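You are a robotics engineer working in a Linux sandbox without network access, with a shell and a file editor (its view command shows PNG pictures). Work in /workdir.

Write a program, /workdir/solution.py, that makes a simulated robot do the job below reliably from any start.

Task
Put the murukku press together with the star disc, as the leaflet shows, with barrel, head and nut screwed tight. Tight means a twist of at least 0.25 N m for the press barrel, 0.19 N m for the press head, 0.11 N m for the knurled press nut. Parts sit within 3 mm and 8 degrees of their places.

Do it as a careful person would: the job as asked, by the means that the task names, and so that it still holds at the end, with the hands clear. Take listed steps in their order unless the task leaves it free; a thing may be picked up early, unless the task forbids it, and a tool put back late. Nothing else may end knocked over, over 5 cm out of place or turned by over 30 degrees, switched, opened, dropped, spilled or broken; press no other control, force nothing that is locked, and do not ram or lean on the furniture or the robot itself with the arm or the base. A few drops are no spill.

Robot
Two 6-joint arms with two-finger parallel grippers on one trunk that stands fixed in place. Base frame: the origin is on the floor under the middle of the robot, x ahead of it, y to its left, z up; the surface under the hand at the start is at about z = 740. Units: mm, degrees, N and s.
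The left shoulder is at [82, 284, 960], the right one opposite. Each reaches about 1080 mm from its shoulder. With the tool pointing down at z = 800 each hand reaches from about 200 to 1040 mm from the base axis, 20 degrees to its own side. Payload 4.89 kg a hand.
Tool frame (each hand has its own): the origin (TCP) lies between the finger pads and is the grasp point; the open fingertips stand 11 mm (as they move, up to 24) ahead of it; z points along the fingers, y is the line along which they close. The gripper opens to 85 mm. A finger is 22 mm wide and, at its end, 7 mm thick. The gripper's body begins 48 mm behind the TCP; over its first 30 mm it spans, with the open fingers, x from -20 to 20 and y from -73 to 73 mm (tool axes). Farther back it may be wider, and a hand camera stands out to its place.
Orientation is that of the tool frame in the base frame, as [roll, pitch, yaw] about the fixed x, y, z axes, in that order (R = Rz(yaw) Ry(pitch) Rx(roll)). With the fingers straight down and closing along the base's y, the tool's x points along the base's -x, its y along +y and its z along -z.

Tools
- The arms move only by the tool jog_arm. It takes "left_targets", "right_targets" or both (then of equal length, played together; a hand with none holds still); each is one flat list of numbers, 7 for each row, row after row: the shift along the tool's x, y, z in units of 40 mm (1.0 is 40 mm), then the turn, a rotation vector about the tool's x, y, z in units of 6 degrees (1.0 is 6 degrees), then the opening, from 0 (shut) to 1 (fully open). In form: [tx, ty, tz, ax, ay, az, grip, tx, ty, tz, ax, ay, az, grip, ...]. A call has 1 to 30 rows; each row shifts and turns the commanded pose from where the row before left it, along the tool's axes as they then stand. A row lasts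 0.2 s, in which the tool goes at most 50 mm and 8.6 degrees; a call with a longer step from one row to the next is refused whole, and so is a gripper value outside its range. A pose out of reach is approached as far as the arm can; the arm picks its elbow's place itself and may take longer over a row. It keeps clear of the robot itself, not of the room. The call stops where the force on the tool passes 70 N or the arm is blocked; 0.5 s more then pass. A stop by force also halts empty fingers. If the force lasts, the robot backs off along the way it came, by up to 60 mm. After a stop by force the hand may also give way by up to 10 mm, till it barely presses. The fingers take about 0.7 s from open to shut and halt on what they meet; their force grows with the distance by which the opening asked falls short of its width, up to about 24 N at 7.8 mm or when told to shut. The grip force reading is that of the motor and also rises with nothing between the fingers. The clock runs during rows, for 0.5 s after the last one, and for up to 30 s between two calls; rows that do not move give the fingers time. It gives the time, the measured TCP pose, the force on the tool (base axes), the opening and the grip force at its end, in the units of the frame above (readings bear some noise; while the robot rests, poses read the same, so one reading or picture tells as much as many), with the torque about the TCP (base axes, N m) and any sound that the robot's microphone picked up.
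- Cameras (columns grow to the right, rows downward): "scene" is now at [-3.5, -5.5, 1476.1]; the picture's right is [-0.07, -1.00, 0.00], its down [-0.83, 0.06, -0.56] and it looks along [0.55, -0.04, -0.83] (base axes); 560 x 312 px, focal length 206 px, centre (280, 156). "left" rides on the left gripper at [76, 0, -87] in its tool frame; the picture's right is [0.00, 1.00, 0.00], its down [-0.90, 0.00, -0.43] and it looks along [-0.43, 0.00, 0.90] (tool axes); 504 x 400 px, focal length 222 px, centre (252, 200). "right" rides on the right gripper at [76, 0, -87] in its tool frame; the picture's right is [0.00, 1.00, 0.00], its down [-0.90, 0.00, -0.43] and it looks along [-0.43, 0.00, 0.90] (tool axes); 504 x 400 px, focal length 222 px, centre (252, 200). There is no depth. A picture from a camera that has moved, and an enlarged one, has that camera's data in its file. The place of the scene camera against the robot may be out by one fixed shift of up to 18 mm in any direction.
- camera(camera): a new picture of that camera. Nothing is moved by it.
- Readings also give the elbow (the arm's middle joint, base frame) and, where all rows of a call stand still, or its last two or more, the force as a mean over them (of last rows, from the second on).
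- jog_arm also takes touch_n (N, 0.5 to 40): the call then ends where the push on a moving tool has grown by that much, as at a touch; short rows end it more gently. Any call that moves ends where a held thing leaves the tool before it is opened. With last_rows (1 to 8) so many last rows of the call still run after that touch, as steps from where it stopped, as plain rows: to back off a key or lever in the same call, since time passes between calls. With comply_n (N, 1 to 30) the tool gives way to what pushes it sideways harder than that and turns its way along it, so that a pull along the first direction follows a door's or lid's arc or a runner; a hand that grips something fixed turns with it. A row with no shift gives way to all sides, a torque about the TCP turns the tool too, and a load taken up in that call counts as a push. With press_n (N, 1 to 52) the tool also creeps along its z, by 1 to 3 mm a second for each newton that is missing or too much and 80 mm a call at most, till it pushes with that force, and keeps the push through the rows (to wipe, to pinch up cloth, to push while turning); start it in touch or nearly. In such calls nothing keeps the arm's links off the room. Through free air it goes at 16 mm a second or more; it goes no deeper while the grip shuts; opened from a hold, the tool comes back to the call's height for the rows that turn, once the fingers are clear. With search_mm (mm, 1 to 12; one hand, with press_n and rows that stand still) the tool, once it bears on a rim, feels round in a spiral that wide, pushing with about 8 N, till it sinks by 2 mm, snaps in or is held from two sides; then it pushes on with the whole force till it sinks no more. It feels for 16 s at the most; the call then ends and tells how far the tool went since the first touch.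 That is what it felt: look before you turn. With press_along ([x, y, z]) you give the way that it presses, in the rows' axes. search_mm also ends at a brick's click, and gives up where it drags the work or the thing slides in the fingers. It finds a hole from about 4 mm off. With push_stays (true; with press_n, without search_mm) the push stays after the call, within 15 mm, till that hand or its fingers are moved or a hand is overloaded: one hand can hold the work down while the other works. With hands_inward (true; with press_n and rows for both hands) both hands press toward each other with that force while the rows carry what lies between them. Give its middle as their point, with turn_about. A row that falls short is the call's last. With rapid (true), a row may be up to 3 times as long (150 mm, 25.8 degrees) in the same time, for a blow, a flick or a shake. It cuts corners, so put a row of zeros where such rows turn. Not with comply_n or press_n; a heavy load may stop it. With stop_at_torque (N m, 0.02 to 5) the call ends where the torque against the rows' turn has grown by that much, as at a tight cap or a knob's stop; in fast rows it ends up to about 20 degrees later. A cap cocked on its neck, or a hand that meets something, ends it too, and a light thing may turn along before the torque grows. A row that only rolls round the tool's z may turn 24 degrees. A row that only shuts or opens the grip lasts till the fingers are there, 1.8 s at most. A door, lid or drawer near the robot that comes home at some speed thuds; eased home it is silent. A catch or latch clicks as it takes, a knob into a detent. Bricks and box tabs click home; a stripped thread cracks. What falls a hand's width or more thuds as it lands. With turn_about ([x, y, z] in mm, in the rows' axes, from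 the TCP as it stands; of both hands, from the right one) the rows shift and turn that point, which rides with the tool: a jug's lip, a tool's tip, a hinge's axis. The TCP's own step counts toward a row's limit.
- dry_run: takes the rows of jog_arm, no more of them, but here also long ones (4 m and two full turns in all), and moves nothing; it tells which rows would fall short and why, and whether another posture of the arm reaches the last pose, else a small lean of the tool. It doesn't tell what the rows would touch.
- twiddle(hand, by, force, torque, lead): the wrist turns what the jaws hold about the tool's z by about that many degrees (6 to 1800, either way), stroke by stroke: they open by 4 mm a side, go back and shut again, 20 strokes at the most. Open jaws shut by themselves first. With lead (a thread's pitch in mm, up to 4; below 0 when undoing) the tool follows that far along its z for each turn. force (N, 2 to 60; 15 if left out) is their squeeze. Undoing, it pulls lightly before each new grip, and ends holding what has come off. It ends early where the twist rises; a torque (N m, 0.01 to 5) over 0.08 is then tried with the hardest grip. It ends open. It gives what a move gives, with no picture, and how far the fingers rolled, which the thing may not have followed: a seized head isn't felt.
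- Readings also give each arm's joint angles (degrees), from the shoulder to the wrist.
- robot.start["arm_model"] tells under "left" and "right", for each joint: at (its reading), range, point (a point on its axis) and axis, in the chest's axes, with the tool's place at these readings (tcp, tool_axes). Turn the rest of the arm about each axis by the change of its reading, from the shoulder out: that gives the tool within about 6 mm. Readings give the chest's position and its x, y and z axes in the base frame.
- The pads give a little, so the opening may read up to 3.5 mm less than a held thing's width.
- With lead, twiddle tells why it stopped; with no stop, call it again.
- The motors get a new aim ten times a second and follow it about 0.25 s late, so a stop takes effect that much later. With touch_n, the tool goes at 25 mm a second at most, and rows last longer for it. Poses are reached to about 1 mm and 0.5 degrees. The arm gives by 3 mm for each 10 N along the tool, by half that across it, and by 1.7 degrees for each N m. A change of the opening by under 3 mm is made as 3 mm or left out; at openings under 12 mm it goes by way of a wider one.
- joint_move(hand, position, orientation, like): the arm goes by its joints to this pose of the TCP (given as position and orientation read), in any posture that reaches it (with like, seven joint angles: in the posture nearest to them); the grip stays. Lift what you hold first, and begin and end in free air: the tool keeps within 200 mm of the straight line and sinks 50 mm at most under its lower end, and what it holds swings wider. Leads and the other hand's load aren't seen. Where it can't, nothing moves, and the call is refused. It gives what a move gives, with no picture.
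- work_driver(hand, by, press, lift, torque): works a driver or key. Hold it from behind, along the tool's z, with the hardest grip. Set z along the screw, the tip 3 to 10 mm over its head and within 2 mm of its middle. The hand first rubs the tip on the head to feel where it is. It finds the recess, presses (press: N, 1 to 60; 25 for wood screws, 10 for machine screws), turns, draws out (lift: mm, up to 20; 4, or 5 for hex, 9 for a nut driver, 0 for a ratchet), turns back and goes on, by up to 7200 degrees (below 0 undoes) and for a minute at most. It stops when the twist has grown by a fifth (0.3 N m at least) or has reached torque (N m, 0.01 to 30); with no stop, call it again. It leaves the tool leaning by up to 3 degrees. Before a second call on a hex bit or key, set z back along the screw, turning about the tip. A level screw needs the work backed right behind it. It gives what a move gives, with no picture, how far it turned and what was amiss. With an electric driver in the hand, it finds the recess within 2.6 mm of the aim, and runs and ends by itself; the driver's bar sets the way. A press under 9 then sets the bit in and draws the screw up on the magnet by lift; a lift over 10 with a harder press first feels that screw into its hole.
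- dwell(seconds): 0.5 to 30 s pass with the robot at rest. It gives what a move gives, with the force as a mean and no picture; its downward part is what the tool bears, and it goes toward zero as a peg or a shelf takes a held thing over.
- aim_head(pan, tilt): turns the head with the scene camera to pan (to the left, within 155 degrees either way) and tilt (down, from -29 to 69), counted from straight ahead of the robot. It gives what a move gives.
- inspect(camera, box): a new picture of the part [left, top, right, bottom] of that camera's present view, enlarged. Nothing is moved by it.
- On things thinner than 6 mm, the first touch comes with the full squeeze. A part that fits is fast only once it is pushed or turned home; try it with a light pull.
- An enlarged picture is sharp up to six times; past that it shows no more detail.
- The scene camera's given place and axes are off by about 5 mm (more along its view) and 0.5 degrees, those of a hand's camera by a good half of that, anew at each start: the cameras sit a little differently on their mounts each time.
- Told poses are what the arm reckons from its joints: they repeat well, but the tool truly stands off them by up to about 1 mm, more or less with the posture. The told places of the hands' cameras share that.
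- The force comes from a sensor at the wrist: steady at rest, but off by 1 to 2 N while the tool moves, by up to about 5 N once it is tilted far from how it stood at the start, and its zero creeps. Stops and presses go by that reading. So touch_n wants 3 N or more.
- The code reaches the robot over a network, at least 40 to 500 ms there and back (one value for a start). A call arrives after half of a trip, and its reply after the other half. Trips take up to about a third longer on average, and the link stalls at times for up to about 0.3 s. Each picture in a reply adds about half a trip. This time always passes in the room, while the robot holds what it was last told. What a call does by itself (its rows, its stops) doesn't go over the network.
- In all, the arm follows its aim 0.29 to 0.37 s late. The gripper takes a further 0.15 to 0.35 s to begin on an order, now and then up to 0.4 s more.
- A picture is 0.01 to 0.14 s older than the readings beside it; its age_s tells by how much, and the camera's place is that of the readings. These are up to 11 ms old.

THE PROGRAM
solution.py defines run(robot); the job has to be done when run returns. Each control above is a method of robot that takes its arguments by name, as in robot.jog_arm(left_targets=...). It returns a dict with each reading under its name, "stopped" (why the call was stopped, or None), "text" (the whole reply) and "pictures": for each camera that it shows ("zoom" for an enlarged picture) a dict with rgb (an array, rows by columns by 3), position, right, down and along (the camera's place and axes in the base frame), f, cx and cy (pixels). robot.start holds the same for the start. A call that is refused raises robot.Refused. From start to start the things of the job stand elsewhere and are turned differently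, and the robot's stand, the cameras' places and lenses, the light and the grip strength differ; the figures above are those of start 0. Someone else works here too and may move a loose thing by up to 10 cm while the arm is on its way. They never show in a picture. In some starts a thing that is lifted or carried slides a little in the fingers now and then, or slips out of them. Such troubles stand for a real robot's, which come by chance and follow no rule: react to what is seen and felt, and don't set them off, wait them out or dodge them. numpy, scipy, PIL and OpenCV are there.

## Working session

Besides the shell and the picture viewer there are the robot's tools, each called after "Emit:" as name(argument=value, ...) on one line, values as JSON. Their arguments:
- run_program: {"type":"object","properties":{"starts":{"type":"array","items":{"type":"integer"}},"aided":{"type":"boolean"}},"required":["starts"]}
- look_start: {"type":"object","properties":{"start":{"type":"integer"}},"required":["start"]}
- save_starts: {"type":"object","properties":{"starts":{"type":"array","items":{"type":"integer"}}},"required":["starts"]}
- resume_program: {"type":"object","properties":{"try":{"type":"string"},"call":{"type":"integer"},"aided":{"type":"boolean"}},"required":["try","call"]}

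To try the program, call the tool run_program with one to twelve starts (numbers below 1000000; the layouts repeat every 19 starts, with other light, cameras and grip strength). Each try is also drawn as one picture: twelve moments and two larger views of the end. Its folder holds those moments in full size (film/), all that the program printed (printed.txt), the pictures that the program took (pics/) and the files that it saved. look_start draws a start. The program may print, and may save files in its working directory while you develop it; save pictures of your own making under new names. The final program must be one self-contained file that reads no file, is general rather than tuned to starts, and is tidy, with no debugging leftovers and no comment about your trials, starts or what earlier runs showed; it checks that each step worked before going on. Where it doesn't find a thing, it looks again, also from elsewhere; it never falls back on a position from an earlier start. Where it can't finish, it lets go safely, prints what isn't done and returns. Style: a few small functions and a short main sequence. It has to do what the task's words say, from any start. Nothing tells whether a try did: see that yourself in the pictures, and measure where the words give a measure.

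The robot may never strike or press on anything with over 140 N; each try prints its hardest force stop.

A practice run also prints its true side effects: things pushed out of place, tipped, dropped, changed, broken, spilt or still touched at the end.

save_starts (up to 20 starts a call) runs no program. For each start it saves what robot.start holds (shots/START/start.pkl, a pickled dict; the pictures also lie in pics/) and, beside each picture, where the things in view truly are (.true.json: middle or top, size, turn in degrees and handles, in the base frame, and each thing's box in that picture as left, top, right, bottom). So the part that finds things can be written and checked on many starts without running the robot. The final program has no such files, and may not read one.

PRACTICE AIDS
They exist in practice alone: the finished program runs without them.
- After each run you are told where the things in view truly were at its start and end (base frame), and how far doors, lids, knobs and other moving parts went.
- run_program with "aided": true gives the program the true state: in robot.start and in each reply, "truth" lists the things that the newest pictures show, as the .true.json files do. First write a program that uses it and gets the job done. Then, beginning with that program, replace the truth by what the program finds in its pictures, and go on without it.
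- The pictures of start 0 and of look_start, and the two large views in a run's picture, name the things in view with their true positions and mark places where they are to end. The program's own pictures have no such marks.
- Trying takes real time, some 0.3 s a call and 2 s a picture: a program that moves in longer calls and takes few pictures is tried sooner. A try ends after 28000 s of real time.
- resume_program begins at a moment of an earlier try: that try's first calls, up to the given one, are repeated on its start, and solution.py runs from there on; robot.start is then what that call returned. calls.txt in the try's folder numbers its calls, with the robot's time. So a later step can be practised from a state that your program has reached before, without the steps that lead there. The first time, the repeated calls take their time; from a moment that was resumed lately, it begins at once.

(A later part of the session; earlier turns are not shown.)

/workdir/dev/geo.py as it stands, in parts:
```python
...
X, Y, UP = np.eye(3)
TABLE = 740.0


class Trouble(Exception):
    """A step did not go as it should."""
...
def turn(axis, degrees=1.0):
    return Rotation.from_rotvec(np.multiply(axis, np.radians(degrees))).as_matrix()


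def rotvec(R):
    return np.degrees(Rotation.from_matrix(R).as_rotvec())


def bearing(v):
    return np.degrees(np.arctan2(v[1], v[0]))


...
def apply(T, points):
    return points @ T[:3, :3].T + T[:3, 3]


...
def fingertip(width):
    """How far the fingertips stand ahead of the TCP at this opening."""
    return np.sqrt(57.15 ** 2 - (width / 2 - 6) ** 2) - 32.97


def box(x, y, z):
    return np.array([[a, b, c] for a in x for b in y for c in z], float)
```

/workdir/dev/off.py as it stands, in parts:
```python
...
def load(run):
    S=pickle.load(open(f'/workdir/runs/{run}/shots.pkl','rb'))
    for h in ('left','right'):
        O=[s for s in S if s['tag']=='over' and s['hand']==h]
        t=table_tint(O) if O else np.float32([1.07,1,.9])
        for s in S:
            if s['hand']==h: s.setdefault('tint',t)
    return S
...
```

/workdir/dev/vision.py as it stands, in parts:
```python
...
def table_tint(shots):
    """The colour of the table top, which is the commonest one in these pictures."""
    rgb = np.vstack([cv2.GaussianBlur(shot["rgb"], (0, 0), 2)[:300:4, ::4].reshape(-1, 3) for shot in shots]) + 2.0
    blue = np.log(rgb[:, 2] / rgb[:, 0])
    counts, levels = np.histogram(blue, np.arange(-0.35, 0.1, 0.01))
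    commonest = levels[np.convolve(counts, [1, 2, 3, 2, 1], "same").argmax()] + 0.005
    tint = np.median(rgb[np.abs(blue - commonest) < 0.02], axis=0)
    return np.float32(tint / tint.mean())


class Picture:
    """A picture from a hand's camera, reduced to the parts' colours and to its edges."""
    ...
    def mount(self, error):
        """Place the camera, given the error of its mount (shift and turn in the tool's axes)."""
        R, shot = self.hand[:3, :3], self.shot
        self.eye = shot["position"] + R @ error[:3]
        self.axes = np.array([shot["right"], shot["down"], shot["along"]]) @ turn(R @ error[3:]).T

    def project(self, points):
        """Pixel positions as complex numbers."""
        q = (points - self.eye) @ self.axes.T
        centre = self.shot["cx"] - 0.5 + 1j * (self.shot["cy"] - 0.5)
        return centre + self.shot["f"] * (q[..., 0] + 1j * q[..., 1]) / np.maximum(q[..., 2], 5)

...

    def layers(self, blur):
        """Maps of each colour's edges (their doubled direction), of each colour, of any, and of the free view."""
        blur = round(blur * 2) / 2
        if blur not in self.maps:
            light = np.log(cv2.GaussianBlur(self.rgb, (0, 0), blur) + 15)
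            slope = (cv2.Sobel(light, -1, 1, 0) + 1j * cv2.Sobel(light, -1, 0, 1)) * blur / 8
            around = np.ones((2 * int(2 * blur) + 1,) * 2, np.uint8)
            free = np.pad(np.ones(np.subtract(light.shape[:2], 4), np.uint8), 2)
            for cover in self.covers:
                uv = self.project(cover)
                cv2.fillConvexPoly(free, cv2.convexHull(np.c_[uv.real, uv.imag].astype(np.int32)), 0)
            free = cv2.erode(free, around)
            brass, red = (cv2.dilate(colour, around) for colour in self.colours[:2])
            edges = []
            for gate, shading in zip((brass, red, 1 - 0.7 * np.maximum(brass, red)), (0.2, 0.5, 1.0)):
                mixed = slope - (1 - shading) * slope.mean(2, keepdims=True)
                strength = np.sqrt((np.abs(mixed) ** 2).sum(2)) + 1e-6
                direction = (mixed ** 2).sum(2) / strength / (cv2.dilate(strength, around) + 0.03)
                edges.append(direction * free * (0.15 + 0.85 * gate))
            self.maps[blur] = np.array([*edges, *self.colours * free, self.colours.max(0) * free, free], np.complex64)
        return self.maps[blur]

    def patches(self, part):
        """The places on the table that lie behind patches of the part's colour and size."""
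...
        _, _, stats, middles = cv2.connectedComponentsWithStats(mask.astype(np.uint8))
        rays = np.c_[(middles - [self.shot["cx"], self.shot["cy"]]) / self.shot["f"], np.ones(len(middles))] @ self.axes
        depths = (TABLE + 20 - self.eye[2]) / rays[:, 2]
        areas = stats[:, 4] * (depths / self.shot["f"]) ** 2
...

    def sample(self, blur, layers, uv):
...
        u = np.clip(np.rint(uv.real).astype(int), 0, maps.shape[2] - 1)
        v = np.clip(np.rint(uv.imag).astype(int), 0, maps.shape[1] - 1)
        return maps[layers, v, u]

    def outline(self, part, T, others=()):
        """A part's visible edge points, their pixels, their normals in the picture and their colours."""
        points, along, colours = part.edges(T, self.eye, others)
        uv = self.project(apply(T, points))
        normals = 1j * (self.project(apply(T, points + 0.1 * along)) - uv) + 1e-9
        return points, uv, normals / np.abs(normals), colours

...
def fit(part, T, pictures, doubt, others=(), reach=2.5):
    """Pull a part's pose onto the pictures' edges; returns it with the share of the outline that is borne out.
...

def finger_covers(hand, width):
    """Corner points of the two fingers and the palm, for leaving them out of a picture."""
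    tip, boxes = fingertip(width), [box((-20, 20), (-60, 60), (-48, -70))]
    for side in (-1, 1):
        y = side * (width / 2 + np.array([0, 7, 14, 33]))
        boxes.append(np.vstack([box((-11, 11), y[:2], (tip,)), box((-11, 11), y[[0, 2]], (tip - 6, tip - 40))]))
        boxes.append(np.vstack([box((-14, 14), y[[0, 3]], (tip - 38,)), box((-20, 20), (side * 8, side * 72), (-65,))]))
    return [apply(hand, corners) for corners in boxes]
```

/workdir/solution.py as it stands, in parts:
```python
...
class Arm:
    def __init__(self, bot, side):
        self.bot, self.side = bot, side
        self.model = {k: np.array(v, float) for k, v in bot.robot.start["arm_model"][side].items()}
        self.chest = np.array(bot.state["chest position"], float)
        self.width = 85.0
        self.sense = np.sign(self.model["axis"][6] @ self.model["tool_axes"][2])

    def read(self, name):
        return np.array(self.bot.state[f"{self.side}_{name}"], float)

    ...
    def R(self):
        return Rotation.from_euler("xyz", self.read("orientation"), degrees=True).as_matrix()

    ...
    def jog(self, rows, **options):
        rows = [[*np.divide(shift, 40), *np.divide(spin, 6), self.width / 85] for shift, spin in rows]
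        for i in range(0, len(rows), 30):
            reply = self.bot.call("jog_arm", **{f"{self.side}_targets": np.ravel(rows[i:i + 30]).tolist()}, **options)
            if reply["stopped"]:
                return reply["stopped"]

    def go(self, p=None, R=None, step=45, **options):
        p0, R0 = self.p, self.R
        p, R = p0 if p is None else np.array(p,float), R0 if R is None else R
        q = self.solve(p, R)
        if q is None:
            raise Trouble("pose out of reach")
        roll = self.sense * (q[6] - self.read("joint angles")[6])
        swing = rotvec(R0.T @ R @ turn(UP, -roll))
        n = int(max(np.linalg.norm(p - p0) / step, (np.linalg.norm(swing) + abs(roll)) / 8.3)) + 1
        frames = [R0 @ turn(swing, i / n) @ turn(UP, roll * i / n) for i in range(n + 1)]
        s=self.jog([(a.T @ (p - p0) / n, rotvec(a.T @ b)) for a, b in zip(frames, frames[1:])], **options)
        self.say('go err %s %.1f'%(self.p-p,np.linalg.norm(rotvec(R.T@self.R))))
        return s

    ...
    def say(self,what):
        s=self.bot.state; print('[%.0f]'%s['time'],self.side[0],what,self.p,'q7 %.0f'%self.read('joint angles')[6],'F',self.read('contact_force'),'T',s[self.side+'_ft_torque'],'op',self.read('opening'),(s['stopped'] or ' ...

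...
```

```bash
cd /workdir
cat > dev/arm.py <<'E'


# ---------------------------------------------------------------- the arms

def hand_boxes(width):
    """The hand as boxes in the tool's axes (low and high corner, mirrored in y), from the fingertips back."""
    tip, half = fingertip(width), width / 2
    return np.array([[(-11, half, tip - 37), (11, half + 7, tip)], [(-11, half, tip - 37), (11, half + 13, tip - 6)],
                     [(-16, half, -60), (16, half + 31, tip - 36)], [(-20, 0, -100), (20, 70, -48)],
                     [(20, 0, -116), (97, 21, -81)], [(-55, 0, -122), (37, 15, -82)], [(-38, 0, -290), (38, 38, -100)]])


def box_points(boxes, count=2):
    """A grid of points in each of these boxes and in their mirror images."""
    return np.array([box(*np.linspace(low, high, count).T) * [1, side, 1] for low, high in boxes for side in (1, -1)])


def between(a, b, roll, share):
    """The pose at this share of the way from a to b, the wrist rolling by roll degrees in all."""
    swing = rotvec(a[:3, :3].T @ b[:3, :3] @ turn(UP, -roll))
    return pose(a[:3, 3] + share * (b - a)[:3, 3], a[:3, :3] @ turn(swing * share) @ turn(UP, roll * share))


def route(a, b, roll, stations, step):
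    """Poses from a to b through stations (share of the way, height), one for each row; a list for each leg."""
    span = np.linalg.norm((b - a)[:2, 3])
    angle = abs(roll) + np.linalg.norm(rotvec(a[:3, :3].T @ b[:3, :3] @ turn(UP, -roll)))
    legs = []
    for first, last in zip(stations, stations[1:]):
        share, rise = np.abs(np.subtract(last, first))
        rows = int(np.ceil(max(np.hypot(share * span, rise) / step, share * angle / 8.3)))
        legs.append([])
        for share, height in np.linspace(first, last, rows + 1)[1:]:
            legs[-1].append(between(a, b, roll, share))
            legs[-1][-1][2, 3] = height
    return legs


class Arm:
    """One arm with its gripper and camera, and the part that it carries."""

    def __init__(self, robot, readings, side):
        self.robot, self.readings, self.side, self.sign = robot, readings, side, 1 if side == "left" else -1
        self.model = {key: np.array(value, float) for key, value in robot.start["arm_model"][side].items()}
        self.sense = np.sign(self.model["axis"][6] @ self.model["tool_axes"][2])
        self.width, self.error, self.tint = 85.0, np.zeros(6), np.ones(3, np.float32)
        self.part = self.in_hand = self.taken_at = None

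    def call(self, name, **arguments):
        reply = getattr(self.robot, name)(**arguments)
        self.readings.update(reply)
        return reply

    def read(self, name):
        return np.array(self.readings[f"{self.side}_{name}"], float)

    @property
    def pose(self):
        return pose(self.read("position"), Rotation.from_euler("xyz", self.read("orientation"), True).as_matrix())

    def links(self, angles):
        """The joints' places and axes, and the tool's pose, at these joint angles."""
        T, points, axes = pose(self.readings["chest position"]), [], []
        for point, axis, change in zip(self.model["point"], self.model["axis"], angles - self.model["at"]):
            points.append(apply(T, point))
            axes.append(T[:3, :3] @ axis)
            T = T @ pose(point, turn(axis, change)) @ pose(-point)
        return np.array(points), np.array(axes), T @ pose(self.model["tcp"], self.model["tool_axes"].T)

    def solve(self, goal):
        """Joint angles for a pose, or None where it is out of reach or folds the arm onto the robot."""
        angles = np.array([0, 15, 0, 90, 105, 90, 0.0])
        for _ in range(25):
            points, axes, T = self.links(angles)
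            error = np.r_[(goal - T)[:3, 3] / 300, (goal - T)[:3, 2]]
            if np.abs(error).max() < 1e-3:
                angles[6] = self.sense * bearing(goal[:3, 0] @ T[:3, :2])
                low, high = self.model["range"].T
                free = 20 < angles[3] < 155 and points[5, 0] > 170 and np.all((angles > low + 3) & (angles < high - 3))
                return angles if free else None
            J = np.c_[np.cross(axes, T[:3, 3] - points) / 300, np.cross(axes, T[:3, 2])][:6].T
            step = np.degrees(np.linalg.solve(J.T @ J + 1e-3 * np.eye(6), J.T @ error))
            angles[:6] += step * min(1, 20 / np.abs(step).max())
        return None

    def roll_to(self, angle):
        """The roll about the tool's z that brings the last joint to this angle."""
        return self.sense * (angle - self.read("joint angles")[6])

    def follow(self, poses, **options):
        """Go through these poses, one in each row; returns why the arm stopped early, if it did."""
        steps = [np.linalg.inv(a) @ b for a, b in zip([self.pose, *poses], poses)]
        rows = [[*step[:3, 3] / 40, *rotvec(step[:3, :3]) / 6, self.width / 85] for step in steps]
        for first in range(0, len(rows), 30):
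            targets = {f"{self.side}_targets": np.ravel(rows[first:first + 30]).tolist()}
            stopped = self.call("jog_arm", **targets, **options)["stopped"]
            if self.part and self.read("opening") < 8:
                part, self.part = self.part, None
                raise Trouble(f"the {part.name} slipped out of the fingers")
            if stopped and not options:
                raise Trouble(f"the {self.side} arm was stopped: {stopped}")
            if stopped:
                return stopped
        return None

    def go(self, goal, step=40, **options):
        """Go straight to a pose nearby."""
        start = self.pose
        return self.follow(route(start, goal, 0, [(0, start[2, 3]), (1, goal[2, 3])], step)[0], **options)

    def swing(self, point, axis, degrees, rate, **options):
        """Turn the hand about a line, by rate degrees in a row."""
        start, angles = self.pose, np.linspace(0, degrees, int(np.ceil(abs(degrees) / rate)) + 1)[1:]
        return self.follow([pose(point, turn(axis, angle)) @ pose(-point) @ start for angle in angles], **options)

    def roll(self, degrees, rate, **options):
        return self.swing(self.pose[:3, 3], self.pose[:3, 2], degrees, rate, **options)

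    def open(self, width):
        self.part = None
        if self.width != min(width, 85):
            self.width = min(width, 85)
            self.follow([self.pose])

    def grip(self, width):
        self.open(0)
        if not -5 < self.read("opening") - width < 2.5:
            raise Trouble(f"the {self.side} hand closed to {self.read('opening'):.0f} mm instead of {width:.0f} mm")

    def twist(self, point):
        """The torque on the hand about the upright line through a point, in N m."""
        return (self.read("ft_torque") + np.cross(self.read("position") - point, self.read("contact_force")) / 1000)[2]

    def shoot(self, window):
        return self.call("inspect", camera=self.side, box=[int(edge) for edge in window])["pictures"]["zoom"]

    def picture(self, shot, hand=None):
        hand = self.pose if hand is None else hand
        fingers = box_points(hand_boxes(float(self.read("opening")))[:4])
        return Picture(shot, hand, self.error, self.tint, list(apply(hand, fingers)))

    def close_up(self, point, radius):
        """An enlarged picture of what lies within radius of a point."""
        view = turn(Y, 25.5) @ (apply(np.linalg.inv(self.pose), point) - CAMERA)
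        middle = np.clip(FRAME / 2 + FOCAL * np.array([view[1], -view[0]]) / view[2], 30, FRAME - 30)
        half = FRAME / FRAME[1] * max(FOCAL * radius / view[2], 34)
        return self.picture(self.shoot([*np.maximum(middle - half, 0), *np.minimum(middle + half, FRAME)]))
E
python3 - <<'E'
s=open('/workdir/dev/vision.py').read()
s=s[:s.index('\n\ndef finger_covers')]
s=s.replace('''    def patches(self, part):
        """The places on the table that lie behind patches of the part's colour and size."""
        mask = (self.colours[part.pieces[0].colour] > 0.5) & (self.layers(1)[-1].real > 0)
        _, _, stats, middles = cv2.connectedComponentsWithStats(mask.astype(np.uint8))
''','''    def patches(self, part, known):
        """The places on the table behind patches of the part's colour and size that no known thing explains."""
        covers = [apply(T, piece.points) for thing, T in known for piece in thing.pieces]
        free = cv2.erode(self.free(self.covers + covers), np.ones((5, 5), np.uint8))
        _, _, stats, middles = cv2.connectedComponentsWithStats(free * (self.colours[part.colour] > 0.5))
''')
s=s.replace('''            free = np.pad(np.ones(np.subtract(light.shape[:2], 4), np.uint8), 2)
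            for cover in self.covers:
                uv = self.project(cover)
                cv2.fillConvexPoly(free, cv2.convexHull(np.c_[uv.real, uv.imag].astype(np.int32)), 0)
            free = cv2.erode(free, around)
''','''            free = cv2.erode(self.free(self.covers), around)
''')
s=s.replace('''    def layers(self''','''    def free(self, covers):
        """A mask of the picture without its border and without the hulls of these sets of points."""
        mask = np.pad(np.ones(np.subtract(self.rgb.shape[:2], 4), np.uint8), 2)
        for uv in map(self.project, covers):
            cv2.fillConvexPoly(mask, cv2.convexHull(np.c_[uv.real, uv.imag].astype(np.int32)), 0)
        return mask

    def layers(self''')
s=s.replace('''    def outline(self, part''','''    def shows(self, part, T):
        return self.sample(1, -1, self.project(apply(T, part.points))).real.mean() > 0.6

    def outline(self, part''')
open('/workdir/dev/vision.py','w').write(s)
s=open('/workdir/dev/geo.py').read()
s=s.replace("TABLE = 740.0\n","TABLE, BOARD, POST = 740.0, 748.0, 756.5\nCAMERA, FRAME, FOCAL = np.array([76, 0, -87]), np.array([504, 400]), 222\n")
s+='''
def moved(T, shift):
    return pose(shift) @ T
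'''
open('/workdir/dev/geo.py','w').write(s.replace("\n\n\n\ndef moved","\n\n\ndef moved"))
E
python3 - <<'E'
import pickle,numpy as np
s=pickle.load(open('/workdir/shots/0/start.pkl','rb'))
np.set_printoptions(precision=2,suppress=True)
for k,v in s['arm_model']['left'].items(): print(k,np.array(v).tolist())
for i in range(19):
    s=pickle.load(open(f'/workdir/shots/{i}/start.pkl','rb')); print(i,s['left_position'],s['right_position'],s['left_orientation'],s['right_orientation'],s['chest position'])
E
```

```text
at [-9.13, 7.43, 0.0, 100.27, 107.71, 90.01, -9.13]
range [[-170.0, 170.0], [-95.0, 112.0], [0.0, 0.0], [2.0, 164.0], [-66.0, 273.0], [-170.0, 170.0], [-175.0, 175.0]]
point [[60.0, 420.0, 0.0], [81.9, 283.7, 0.0], [81.9, 283.7, 0.0], [115.3, 421.8, 421.4], [484.1, 481.1, 302.3], [504.2, 355.7, 302.3], [603.0, 371.6, 202.3]]
axis [[0.0, 0.0, -1.0], [-0.1587, 0.9873, 0.0], [0.0, 0.0, 0.0], [-0.1587, 0.9873, 0.0], [0.1587, -0.9873, 0.0], [0.9873, 0.1587, 0.0001], [-0.0001, -0.0001, 1.0]]
slides [False, False, False, False, False, False, False]
tcp [603.0, 371.6, 60.2]
tool_axes [[-1.0, 0.0, -0.0001], [0.0, 1.0, 0.0001], [0.0001, 0.0001, -1.0]]
0 [603.1, 371.6, 1020.3] [652.6, -225.1, 1024.8] [-180.0, 0.0, -180.0] [-180.0, 0.0, -180.0] [-0.0, 0.0, 960.2]
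1 [647.2, 260.2, 1053.1] [637.0, -174.5, 1072.9] [179.9, 0.0, -180.0] [180.0, 0.0, -180.0] [-0.0, 0.1, 960.0]
2 [661.5, 445.7, 990.3] [687.5, -213.1, 992.2] [-179.9, -0.1, -180.0] [-180.0, -0.1, 180.0] [0.1, 0.0, 960.0]
3 [609.4, 281.8, 1042.4] [526.8, -317.8, 1032.7] [180.0, 0.0, 180.0] [-180.0, 0.0, -180.0] [-0.2, 0.0, 960.1]
4 [622.7, 445.3, 980.7] [551.5, -100.4, 1015.5] [180.0, 0.0, 180.0] [180.0, 0.0, -180.0] [0.1, 0.2, 959.8]
5 [664.4, 395.4, 1055.4] [649.5, -264.7, 1043.2] [180.0, 0.0, 180.0] [180.0, 0.0, 179.9] [-0.1, -0.0, 960.0]
6 [505.2, 240.9, 1086.2] [523.1, -200.8, 1071.6] [-180.0, 0.0, 179.9] [179.9, -0.1, 180.0] [0.0, 0.0, 960.0]
7 [657.1, 295.3, 1037.9] [650.0, -196.5, 1012.0] [180.0, 0.0, 180.0] [180.0, 0.0, -179.9] [-0.0, -0.1, 960.0]
8 [614.2, 311.3, 996.4] [638.3, -127.1, 995.7] [-180.0, 0.0, -180.0] [-180.0, 0.0, -180.0] [0.0, 0.1, 960.1]
9 [666.3, 190.3, 1040.3] [576.0, -312.5, 1025.9] [-180.0, 0.0, 180.0] [-180.0, 0.0, 180.0] [-0.2, -0.0, 960.1]
10 [527.9, 316.5, 1081.0] [653.8, -259.7, 1016.7] [-180.0, 0.0, -180.0] [180.0, 0.0, -180.0] [0.1, 0.0, 959.9]
11 [710.4, 341.7, 1008.2] [644.1, -167.4, 1005.2] [180.0, 0.0, -180.0] [179.9, 0.0, -179.9] [0.0, 0.0, 959.9]
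12 [709.7, 362.9, 1011.5] [611.6, -160.0, 1010.2] [-179.9, -0.1, -179.9] [179.9, 0.0, -179.8] [-0.2, -0.1, 960.0]
13 [534.1, 170.0, 1088.5] [692.8, -344.4, 1056.9] [-180.0, 0.1, -180.0] [-180.0, 0.0, -180.0] [-0.0, 0.1, 960.0]
14 [626.8, 362.4, 983.4] [582.9, -208.6, 1078.0] [180.0, 0.1, -180.0] [-180.0, 0.0, -180.0] [-0.0, -0.1, 960.0]
15 [548.2, 329.2, 1045.3] [598.8, -158.3, 992.7] [180.0, 0.0, 180.0] [180.0, -0.1, 180.0] [-0.0, 0.1, 959.9]
16 [685.0, 376.1, 991.9] [531.7, -176.2, 989.3] [-180.0, 0.0, 180.0] [180.0, 0.0, -179.9] [0.1, 0.2, 960.1]
17 [523.3, 200.6, 985.1] [658.7, -253.8, 1051.8] [180.0, -0.1, -180.0] [-180.0, 0.0, -180.0] [-0.0, 0.0, 960.1]
18 [505.1, 243.2, 1087.3] [605.9, -194.9, 1022.0] [180.0, 0.0, -180.0] [-180.0, 0.0, 180.0] [-0.0, -0.1, 960.0]
```

```bash
cd /workdir; ls; ls dev; cat dev/geo.py dev/shapes.py
```

```text
dev
last.sh
mont.py
pics
runs
shots
solution.py
start0
tab.py
arm.py
cal.pkl
d1.py
e1.py
e10.py
e11.py
e12.py
e13.py
e14.py
e15.py
e16.py
e2.py
e3.py
e4.py
e5.py
e6.py
e7.py
e8.py
e9.py
fit.pkl
geo.py
layouts.pkl
lib0.py
m0.py
off.py
search.py
shapes.py
show.py
vision.py
viz.py
import cv2
import numpy as np
from scipy.spatial.transform import Rotation

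X, Y, UP = np.eye(3)
TABLE, BOARD, POST = 740.0, 748.0, 756.5
CAMERA, FRAME, FOCAL = np.array([76, 0, -87]), np.array([504, 400]), 222


class Trouble(Exception):
    """A step did not go as it should."""


# ---------------------------------------------------------------- geometry

def unit(v):
    return v / np.linalg.norm(v, axis=-1, keepdims=True)


def turn(axis, degrees=1.0):
    return Rotation.from_rotvec(np.multiply(axis, np.radians(degrees))).as_matrix()


def rotvec(R):
    return np.degrees(Rotation.from_matrix(R).as_rotvec())


def bearing(v):
    return np.degrees(np.arctan2(v[1], v[0]))


def pose(p=(0, 0, 0), R=np.eye(3)):
    T = np.eye(4)
    T[:3, :3], T[:3, 3] = R, p
    return T


def apply(T, points):
    return points @ T[:3, :3].T + T[:3, 3]


def tilt(T):
    return np.degrees(np.arccos(np.clip(T[2, 2], -1, 1)))


def tool(azimuth, lean=0.0):
    """Tool axes with the camera towards azimuth; a positive lean points the fingers that way."""
    return turn(UP, azimuth) @ np.diag([1.0, -1.0, -1.0]) @ turn(Y, lean)


def fingertip(width):
    """How far the fingertips stand ahead of the TCP at this opening."""
    return np.sqrt(57.15 ** 2 - (width / 2 - 6) ** 2) - 32.97


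def box(x, y, z):
    return np.array([[a, b, c] for a in x for b in y for c in z], float)


def moved(T, shift):
    return pose(shift) @ T

# ---------------------------------------------------------------- the parts

class Outline:
    """A circle (given its radius) or a polygon round the origin, as evenly spaced points."""

    def __init__(self, shape, spacing):
        if np.isscalar(shape):
            angles = np.linspace(0, 2 * np.pi, 90, endpoint=False)
            shape = shape * np.c_[np.cos(angles), np.sin(angles)]
        corners = np.array([*shape, shape[0]]) @ [1, 1j]
        run = np.r_[0, np.cumsum(np.abs(np.diff(corners)))]
        at = np.linspace(0, run[-1], max(16, int(run[-1] / spacing)), endpoint=False) + 0.4
        self.points = np.interp(at, run, corners)
        self.along = np.interp(at + 0.3, run, corners) - np.interp(at - 0.3, run, corners)
        self.along /= np.abs(self.along)
        self.size = np.abs(self.points).max()
        order = np.argsort(np.angle(self.points))
        self.polar = np.angle(self.points[order]), np.abs(self.points[order])

    def beyond(self, xy):
        return np.abs(xy) - np.interp(np.angle(xy), *self.polar)


class Piece:
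    """An outline drawn up from height low to high, perhaps with a hole through it."""

    def __init__(self, colour, low, high, outer, hole=None, x=0.0, spacing=2.0):
        self.colour, self.low, self.high, self.x, self.spacing = colour, low, high, x, spacing
        self.outer = Outline(outer, spacing)
        self.hole = None if hole is None else Outline(hole, spacing / 1.5)
        rims = [(o, z) for o in (self.outer, self.hole) if o for z in {low, high}]
        self.points = np.vstack([np.c_[o.points.real + x, o.points.imag, 0 * o.points.real + z] for o, z in rims])
        self.along = np.vstack([np.c_[o.along.real, o.along.imag, 0 * o.along.real] for o, _ in rims])

    def sides(self, eye):
        """Points on the side contours, as seen from eye."""
        o = self.outer
        facing = ((eye[0] - self.x + 1j * eye[1] - o.points) / o.along).imag
        i = np.flatnonzero(facing * np.roll(facing, -1) < 0)
        j = (i + 1) % len(facing)
        xy = (o.points[i] * facing[j] - o.points[j] * facing[i]) / (facing[j] - facing[i])
        heights = np.arange(self.low + 1, self.high - 0.9, self.spacing)
        return np.array([[p.real + self.x, p.imag, z] for p in xy for z in heights]).reshape(-1, 3)

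    def hides(self, points, eye):
        ray = unit(eye - points)
        bounds = (np.array([[self.low + 0.1], [self.high - 0.1]]) - points[:, 2]) / (ray[:, 2] + 1e-9)
        near, far = np.maximum(bounds.min(0), 0.3), np.minimum(bounds.max(0), 150)
        start, step = points[:, :2] @ [1, 1j] - self.x, ray[:, :2] @ [1, 1j]
        closest = np.clip(-(start / step).real, near, far)
        xy = start + step * np.array([near, closest, far])
        hidden = (far > near) & (self.outer.beyond(xy).min(0) < -0.3)
        return hidden & (self.hole.beyond(xy).max(0) > 0.3) if self.hole else hidden


class Part:
    """Pieces on a common axis z, with the origin at the middle of the part's foot."""

    def __init__(self, name, pieces, patch, slants=(0,), period=0):
        self.name, self.pieces, self.patch, self.slants, self.period = name, pieces, patch, slants, period
        self.points = np.vstack([piece.points for piece in pieces])
        _, same, count = np.unique(self.points, axis=0, return_inverse=True, return_counts=True)
        self.seamless = count[same.ravel()] == 1
        self.middle = (self.points.min(0) + self.points.max(0)) / 2
        self.size = np.linalg.norm(self.points - self.middle, axis=1).max()

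    def edges(self, T, eye, others=()):
        """Visible edge points, their directions (both in the part's frame) and colours."""
        sides = [piece.sides(apply(np.linalg.inv(T), eye)) for piece in self.pieces]
        points = np.vstack([self.points, *sides])
        along = np.vstack([piece.along for piece in self.pieces] + [UP + 0 * side for side in sides])
        counts = [len(piece.points) for piece in self.pieces] + [len(side) for side in sides]
        colours = np.repeat([piece.colour for piece in self.pieces] * 2, counts)
        seen = np.r_[self.seamless, np.ones(len(points) - len(self.points), bool)]
        for part, place in [(self, T), *others]:
            back = np.linalg.inv(place)
            for piece in part.pieces:
                seen &= ~piece.hides(apply(back @ T, points), apply(back, eye))
        return points[seen], along[seen], colours[seen]


BRASS, RED, PALE = range(3)
STAR = [((9.5, 4.6)[k % 2] * turn(UP, 30 * k)[:2, 0]) for k in range(12)]
ARM = [(59.6, 2.5), (58, 5.6), (55.3, 6.8), (12, 10.8), (-6.5, 10.8), (-9.7, 9.5), (-10.8, 6.5)]
ARM = ARM + [(x, -y) for x, y in reversed(ARM)]

SHEET = [(-155, -210), (155, -210), (155, 210), (-155, 210)]

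RING = Part("ring", [Piece(BRASS, 0.4, 3.9, 28.3, 18), Piece(BRASS, 3.9, 17.5, 28.3, 24.5)], 700)
DISC = Part("star disc", [Piece(BRASS, 0, 2, 23.5, STAR)], 800, period=60)
BARREL = Part("barrel", [Piece(PALE, 0, 90, 23.8, 22.2)], 1900, (0, 90))
PISTON = Part("piston", [Piece(PALE, 1, 18, 20.4), Piece(PALE, 18, 30, 8)], 600, (0, 20))
HEAD = Part("head", [Piece(BRASS, 0, 12, 28.3, 24.5), Piece(BRASS, 12, 16, 28.3), Piece(BRASS, 16, 25, 10.3),
                     Piece(PALE, 25, 62, 6.5), Piece(PALE, 62, 66, 11), Piece(PALE, 66, 77.7, 4.9),
                     Piece(PALE, 77.7, 90, 2.9)], 700, (0, 109))
CRANK = Part("crank", [Piece(PALE, 0, 12, ARM, 5.25), Piece(PALE, 12, 37.7, 3, x=51.7)], 500, period=360)
WASHER = Part("washer", [Piece(PALE, 1.7, 1.7, 9, 3.6, spacing=1.5)], 70)
NUT = Part("nut", [Piece(BRASS, 0.4, 11, 10.9), Piece(BRASS, 15.7, 15.7, 8.4)], 180)
GRIP = Part("grip", [Piece(RED, 0.4, 28, 8.8, 3.5)], 120)
SPARE = Part("spare disc", [Piece(PALE, 2, 2, 23.5)], 800)
LEAFLET = Part("leaflet", [Piece(PALE, 0, 0, SHEET, spacing=8)], 0, (-59,))
```

```bash
cd /workdir; cat dev/vision.py dev/search.py
```

```text
# ---------------------------------------------------------------- seeing

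def table_tint(shots):
    """The colour of the table top, which is the commonest one in these pictures."""
    rgb = np.vstack([cv2.GaussianBlur(shot["rgb"], (0, 0), 2)[:300:4, ::4].reshape(-1, 3) for shot in shots]) + 2.0
    blue = np.log(rgb[:, 2] / rgb[:, 0])
    counts, levels = np.histogram(blue, np.arange(-0.35, 0.1, 0.01))
    commonest = levels[np.convolve(counts, [1, 2, 3, 2, 1], "same").argmax()] + 0.005
    tint = np.median(rgb[np.abs(blue - commonest) < 0.02], axis=0)
    return np.float32(tint / tint.mean())


class Picture:
    """A picture from a hand's camera, reduced to the parts' colours and to its edges."""

    def __init__(self, shot, hand, error, tint, covers):
        self.shot, self.hand, self.covers, self.maps = shot, hand, covers, {}
        self.rgb = shot["rgb"] / tint
        r, g, b = np.moveaxis(np.log(cv2.GaussianBlur(self.rgb, (0, 0), 1.7) + 3), 2, 0)
        pale = np.minimum((b - r - 0.03) / 0.05, (g - np.percentile(g, 80) + 1.1) / 0.3)
        self.colours = np.clip([(g - b - 0.4) / 0.2, (r - g - 0.5) / 0.2, pale], 0, 1)
        self.mount(error)

    def mount(self, error):
        """Place the camera, given the error of its mount (shift and turn in the tool's axes)."""
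        R, shot = self.hand[:3, :3], self.shot
        self.eye = shot["position"] + R @ error[:3]
        self.axes = np.array([shot["right"], shot["down"], shot["along"]]) @ turn(R @ error[3:]).T

    def project(self, points):
        """Pixel positions as complex numbers."""
        q = (points - self.eye) @ self.axes.T
        centre = self.shot["cx"] - 0.5 + 1j * (self.shot["cy"] - 0.5)
        return centre + self.shot["f"] * (q[..., 0] + 1j * q[..., 1]) / np.maximum(q[..., 2], 5)

    def scale(self, point):
        return self.shot["f"] / max((point - self.eye) @ self.axes[2], 5)

    def free(self, covers):
        """A mask of the picture without its border and without the hulls of these sets of points."""
        mask = np.pad(np.ones(np.subtract(self.rgb.shape[:2], 4), np.uint8), 2)
        for uv in map(self.project, covers):
            cv2.fillConvexPoly(mask, cv2.convexHull(np.c_[uv.real, uv.imag].astype(np.int32)), 0)
        return mask

    def layers(self, blur):
        """Maps of each colour's edges (their doubled direction), of each colour, of any, and of the free view."""
        blur = round(blur * 2) / 2
        if blur not in self.maps:
            light = np.log(cv2.GaussianBlur(self.rgb, (0, 0), blur) + 15)
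            slope = (cv2.Sobel(light, -1, 1, 0) + 1j * cv2.Sobel(light, -1, 0, 1)) * blur / 8
            around = np.ones((2 * int(2 * blur) + 1,) * 2, np.uint8)
            free = cv2.erode(self.free(self.covers), around)
            brass, red = (cv2.dilate(colour, around) for colour in self.colours[:2])
            edges = []
            for gate, shading in zip((brass, red, 1 - 0.7 * np.maximum(brass, red)), (0.2, 0.5, 1.0)):
                mixed = slope - (1 - shading) * slope.mean(2, keepdims=True)
                strength = np.sqrt((np.abs(mixed) ** 2).sum(2)) + 1e-6
                direction = (mixed ** 2).sum(2) / strength / (cv2.dilate(strength, around) + 0.03)
                edges.append(direction * free * (0.15 + 0.85 * gate))
            self.maps[blur] = np.array([*edges, *self.colours * free, self.colours.max(0) * free, free], np.complex64)
        return self.maps[blur]

    def patches(self, part, known):
        """The places on the table behind patches of the part's colour and size that no known thing explains."""
        covers = [apply(T, piece.points) for thing, T in known for piece in thing.pieces]
        free = cv2.erode(self.free(self.covers + covers), np.ones((5, 5), np.uint8))
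        _, _, stats, middles = cv2.connectedComponentsWithStats(free * (self.colours[part.colour] > 0.5))
        rays = np.c_[(middles - [self.shot["cx"], self.shot["cy"]]) / self.shot["f"], np.ones(len(middles))] @ self.axes
        depths = (TABLE + 20 - self.eye[2]) / rays[:, 2]
        areas = stats[:, 4] * (depths / self.shot["f"]) ** 2
        return (self.eye + rays * depths[:, None])[(areas > part.patch) & (areas < 12000) & (depths > 0) & (depths < 700)]

    def sample(self, blur, layers, uv):
        maps = self.layers(blur)
        u = np.clip(np.rint(uv.real).astype(int), 0, maps.shape[2] - 1)
        v = np.clip(np.rint(uv.imag).astype(int), 0, maps.shape[1] - 1)
        return maps[layers, v, u]

    def shows(self, part, T):
        return self.sample(1, -1, self.project(apply(T, part.points))).real.mean() > 0.6

    def outline(self, part, T, others=()):
        """A part's visible edge points, their pixels, their normals in the picture and their colours."""
        points, along, colours = part.edges(T, self.eye, others)
        uv = self.project(apply(T, points))
        normals = 1j * (self.project(apply(T, points + 0.1 * along)) - uv) + 1e-9
        return points, uv, normals / np.abs(normals), colours

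    def silhouette(self, part, T):
        """Points that the part covers, their colours, and points just around these (in the part's frame)."""
        eye = apply(np.linalg.inv(T), self.eye)
        ray = unit(part.middle - eye)
        ticks = np.linspace(-1.4, 1.4, 29) * part.size
        grid = part.middle + box(ticks, ticks, [0]) @ np.linalg.svd([ray])[2][[1, 2, 0]]
        behind = grid + unit(grid - eye) * part.size
        colours = np.full(len(grid), -1)
        for piece in reversed(part.pieces):
            colours[piece.hides(behind, eye)] = piece.colour
        inside = colours >= 0
        around = cv2.dilate(inside.reshape(29, 29).astype(np.uint8), np.ones((5, 5), np.uint8)).ravel() > inside
        return grid[inside], colours[inside], grid[around]


def nudge(T, change, about):
    """T shifted by change[:3] and turned by change[3:] about one of its own points."""
    centre = apply(T, about)
    return pose(centre + change[:3], turn(change[3:])) @ pose(-centre) @ T


def edge_offsets(picture, part, T, reach, others=()):
    """Where the picture's edges lie off the part's outline, within about reach mm."""
    scale = picture.scale(apply(T, part.middle))
    blur, spread = np.clip(reach * scale / 2.5, 1, 3), max(reach * scale, 1.2)
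    points, uv, normals, colours = picture.outline(part, T, others)
    steps = np.linspace(-2.5, 2.5, 21) * spread
    found = picture.sample(blur, colours[:, None], uv[:, None] + normals[:, None] * steps)
    match = np.maximum((found / normals[:, None] ** 2).real, 0)
    weights = match ** 3 * np.exp(-0.5 * (steps / spread) ** 2)
    total = weights.sum(1) + 1e-6
    free = picture.sample(blur, -1, uv).real > 0
    support = (match * np.exp(-0.5 * (steps / spread) ** 2)).max(1)
    return points[free], normals[free], (weights @ steps / total)[free], support[free], scale


def slopes(function, size):
    return np.array([(function(0.01 * step) - function(-0.01 * step)) / 0.02 for step in np.eye(size)]).T


def fit(part, T, pictures, doubt, others=(), reach=2.5):
    """Pull a part's pose onto the pictures' edges; returns it with the share of the outline that is borne out.

    doubt holds how far T may be off: three shifts in mm and three turns in degrees."""
    first, change, prior = T, np.zeros(6), np.diag(1 / np.square(doubt))
    for reach in np.r_[np.geomspace(reach, 0.4, 9), 0.35, 0.35, 0.35]:
        T, A, b, supports = nudge(first, change, part.middle), prior.copy(), -prior @ change, []
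        for picture in pictures:
            points, normals, offsets, support, scale = edge_offsets(picture, part, T, reach, others)
            J = slopes(lambda d: (picture.project(apply(nudge(first, change + d, part.middle), points)) / normals).real, 6)
            weighted = J.T * support ** 2 / (4 * (reach * scale) ** 2 + 4)
            A, b = A + weighted @ J, b + 1.5 * weighted @ offsets
            supports.append(support)
        change = change + np.linalg.solve(A, b)
    supports = np.concatenate(supports)
    return nudge(first, change, part.middle), supports.sum() / (len(supports) + 10)


def calibrate(part, T, pictures):
    """The error of a hand camera's mount, from pictures of one resting part taken with the hand turned."""
    state = np.zeros(12)
    prior = np.diag(1 / np.square([4, 4, 4, 0.4, 0.4, 0.4, 5, 5, 0.3, 0.3, 0.3, 0.3]))

    def across(picture, points, normals, state):
        picture.mount(state[:6])
        return (picture.project(apply(nudge(T, state[6:], part.middle), points)) / normals).real

    for reach in np.r_[np.geomspace(3, 0.4, 14), [0.35] * 6]:
        A, b = prior.copy(), -prior @ state
        for picture in pictures:
            picture.mount(state[:6])
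            points, normals, offsets, support, scale = edge_offsets(picture, part, nudge(T, state[6:], part.middle), reach)
            J = slopes(lambda d: across(picture, points, normals, state + d), 12)
            weighted = J.T * support ** 2 / (4 * (reach * scale) ** 2 + 4)
            A, b = A + weighted @ J, b + 1.5 * weighted @ offsets
        state = state + np.linalg.solve(A, b)
    return state[:6], nudge(T, state[6:], part.middle)

def rests(part, slant, fineness):
    """The ways a part may lie at this slant, with its middle over the origin and its lowest point at height 0."""
    first, last = (-16, 17) if part is LEAFLET else (0, 360 if slant % 180 else part.period)
    for yaw in np.arange(first, last + 0.1, 80 * fineness / part.size / (np.sin(np.radians(abs(slant))) if slant % 180 else 1)):
        T = pose(R=turn(UP, yaw) @ turn(Y, slant)) @ pose(-part.middle)
        yield pose(-UP * apply(T, part.points)[:, 2].min()) @ T


def some(items, count=50):
    return items[np.linspace(0, len(items) - 1, min(count, len(items))).astype(int)]


def sweep(part, T, pictures, shifts, step):
    """How well the pictures' edges and colours bear out the part at T, moved by each of these small shifts."""
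    sums = np.zeros((3, 2, len(shifts)))
    for picture in pictures:
        points, _, normals, colours = picture.outline(part, T)
        inside, fills, around = picture.silhouette(part, T)
        blur = np.clip(0.55 * step * picture.scale(T[:3, 3]), 1, 4)
        tests = [(points, colours, normals ** 2), (inside, fills + 3, 1 + 0 * fills), (around, [6], [1])]
        for total, (points, layers, expected) in zip(sums, tests):
            uv = picture.project(apply(T, some(points))[:, None] + shifts)
            total[0] += (picture.sample(blur, some(np.c_[layers]), uv) / some(np.c_[expected])).real.mean(0)
            total[1] += picture.sample(blur, -1, uv).real.mean(0)
    edges, inside, around = sums[:, 0] / np.maximum(sums[:, 1], [[0.8], [0.6], [0.1]])
    return np.maximum(edges + 0.1, 0) * np.maximum(inside - around, 0)


def search(part, pictures, centre, half, step, floors):
    """Likely poses of a part that rests within half of centre, the likeliest first."""
    ticks, found = np.arange(-half, half + 0.1, step), []
    shifts = box(ticks, ticks, np.subtract(floors, floors[0]))
    for slant in part.slants:
        for rest in rests(part, slant, step):
            T = pose([*centre[:2], floors[0]]) @ rest
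            scores = sweep(part, T, pictures, shifts, step)
            found.append((scores.max(), pose(shifts[scores.argmax()]) @ T))
    return sorted(found, key=lambda item: -item[0])


def apart(items, place, gap):
    """The items without those that lie within gap of an earlier one."""
    kept = []
    for item in items:
        if all(np.linalg.norm(place(item) - place(other)) > gap for other in kept):
            kept.append(item)
    return kept
```

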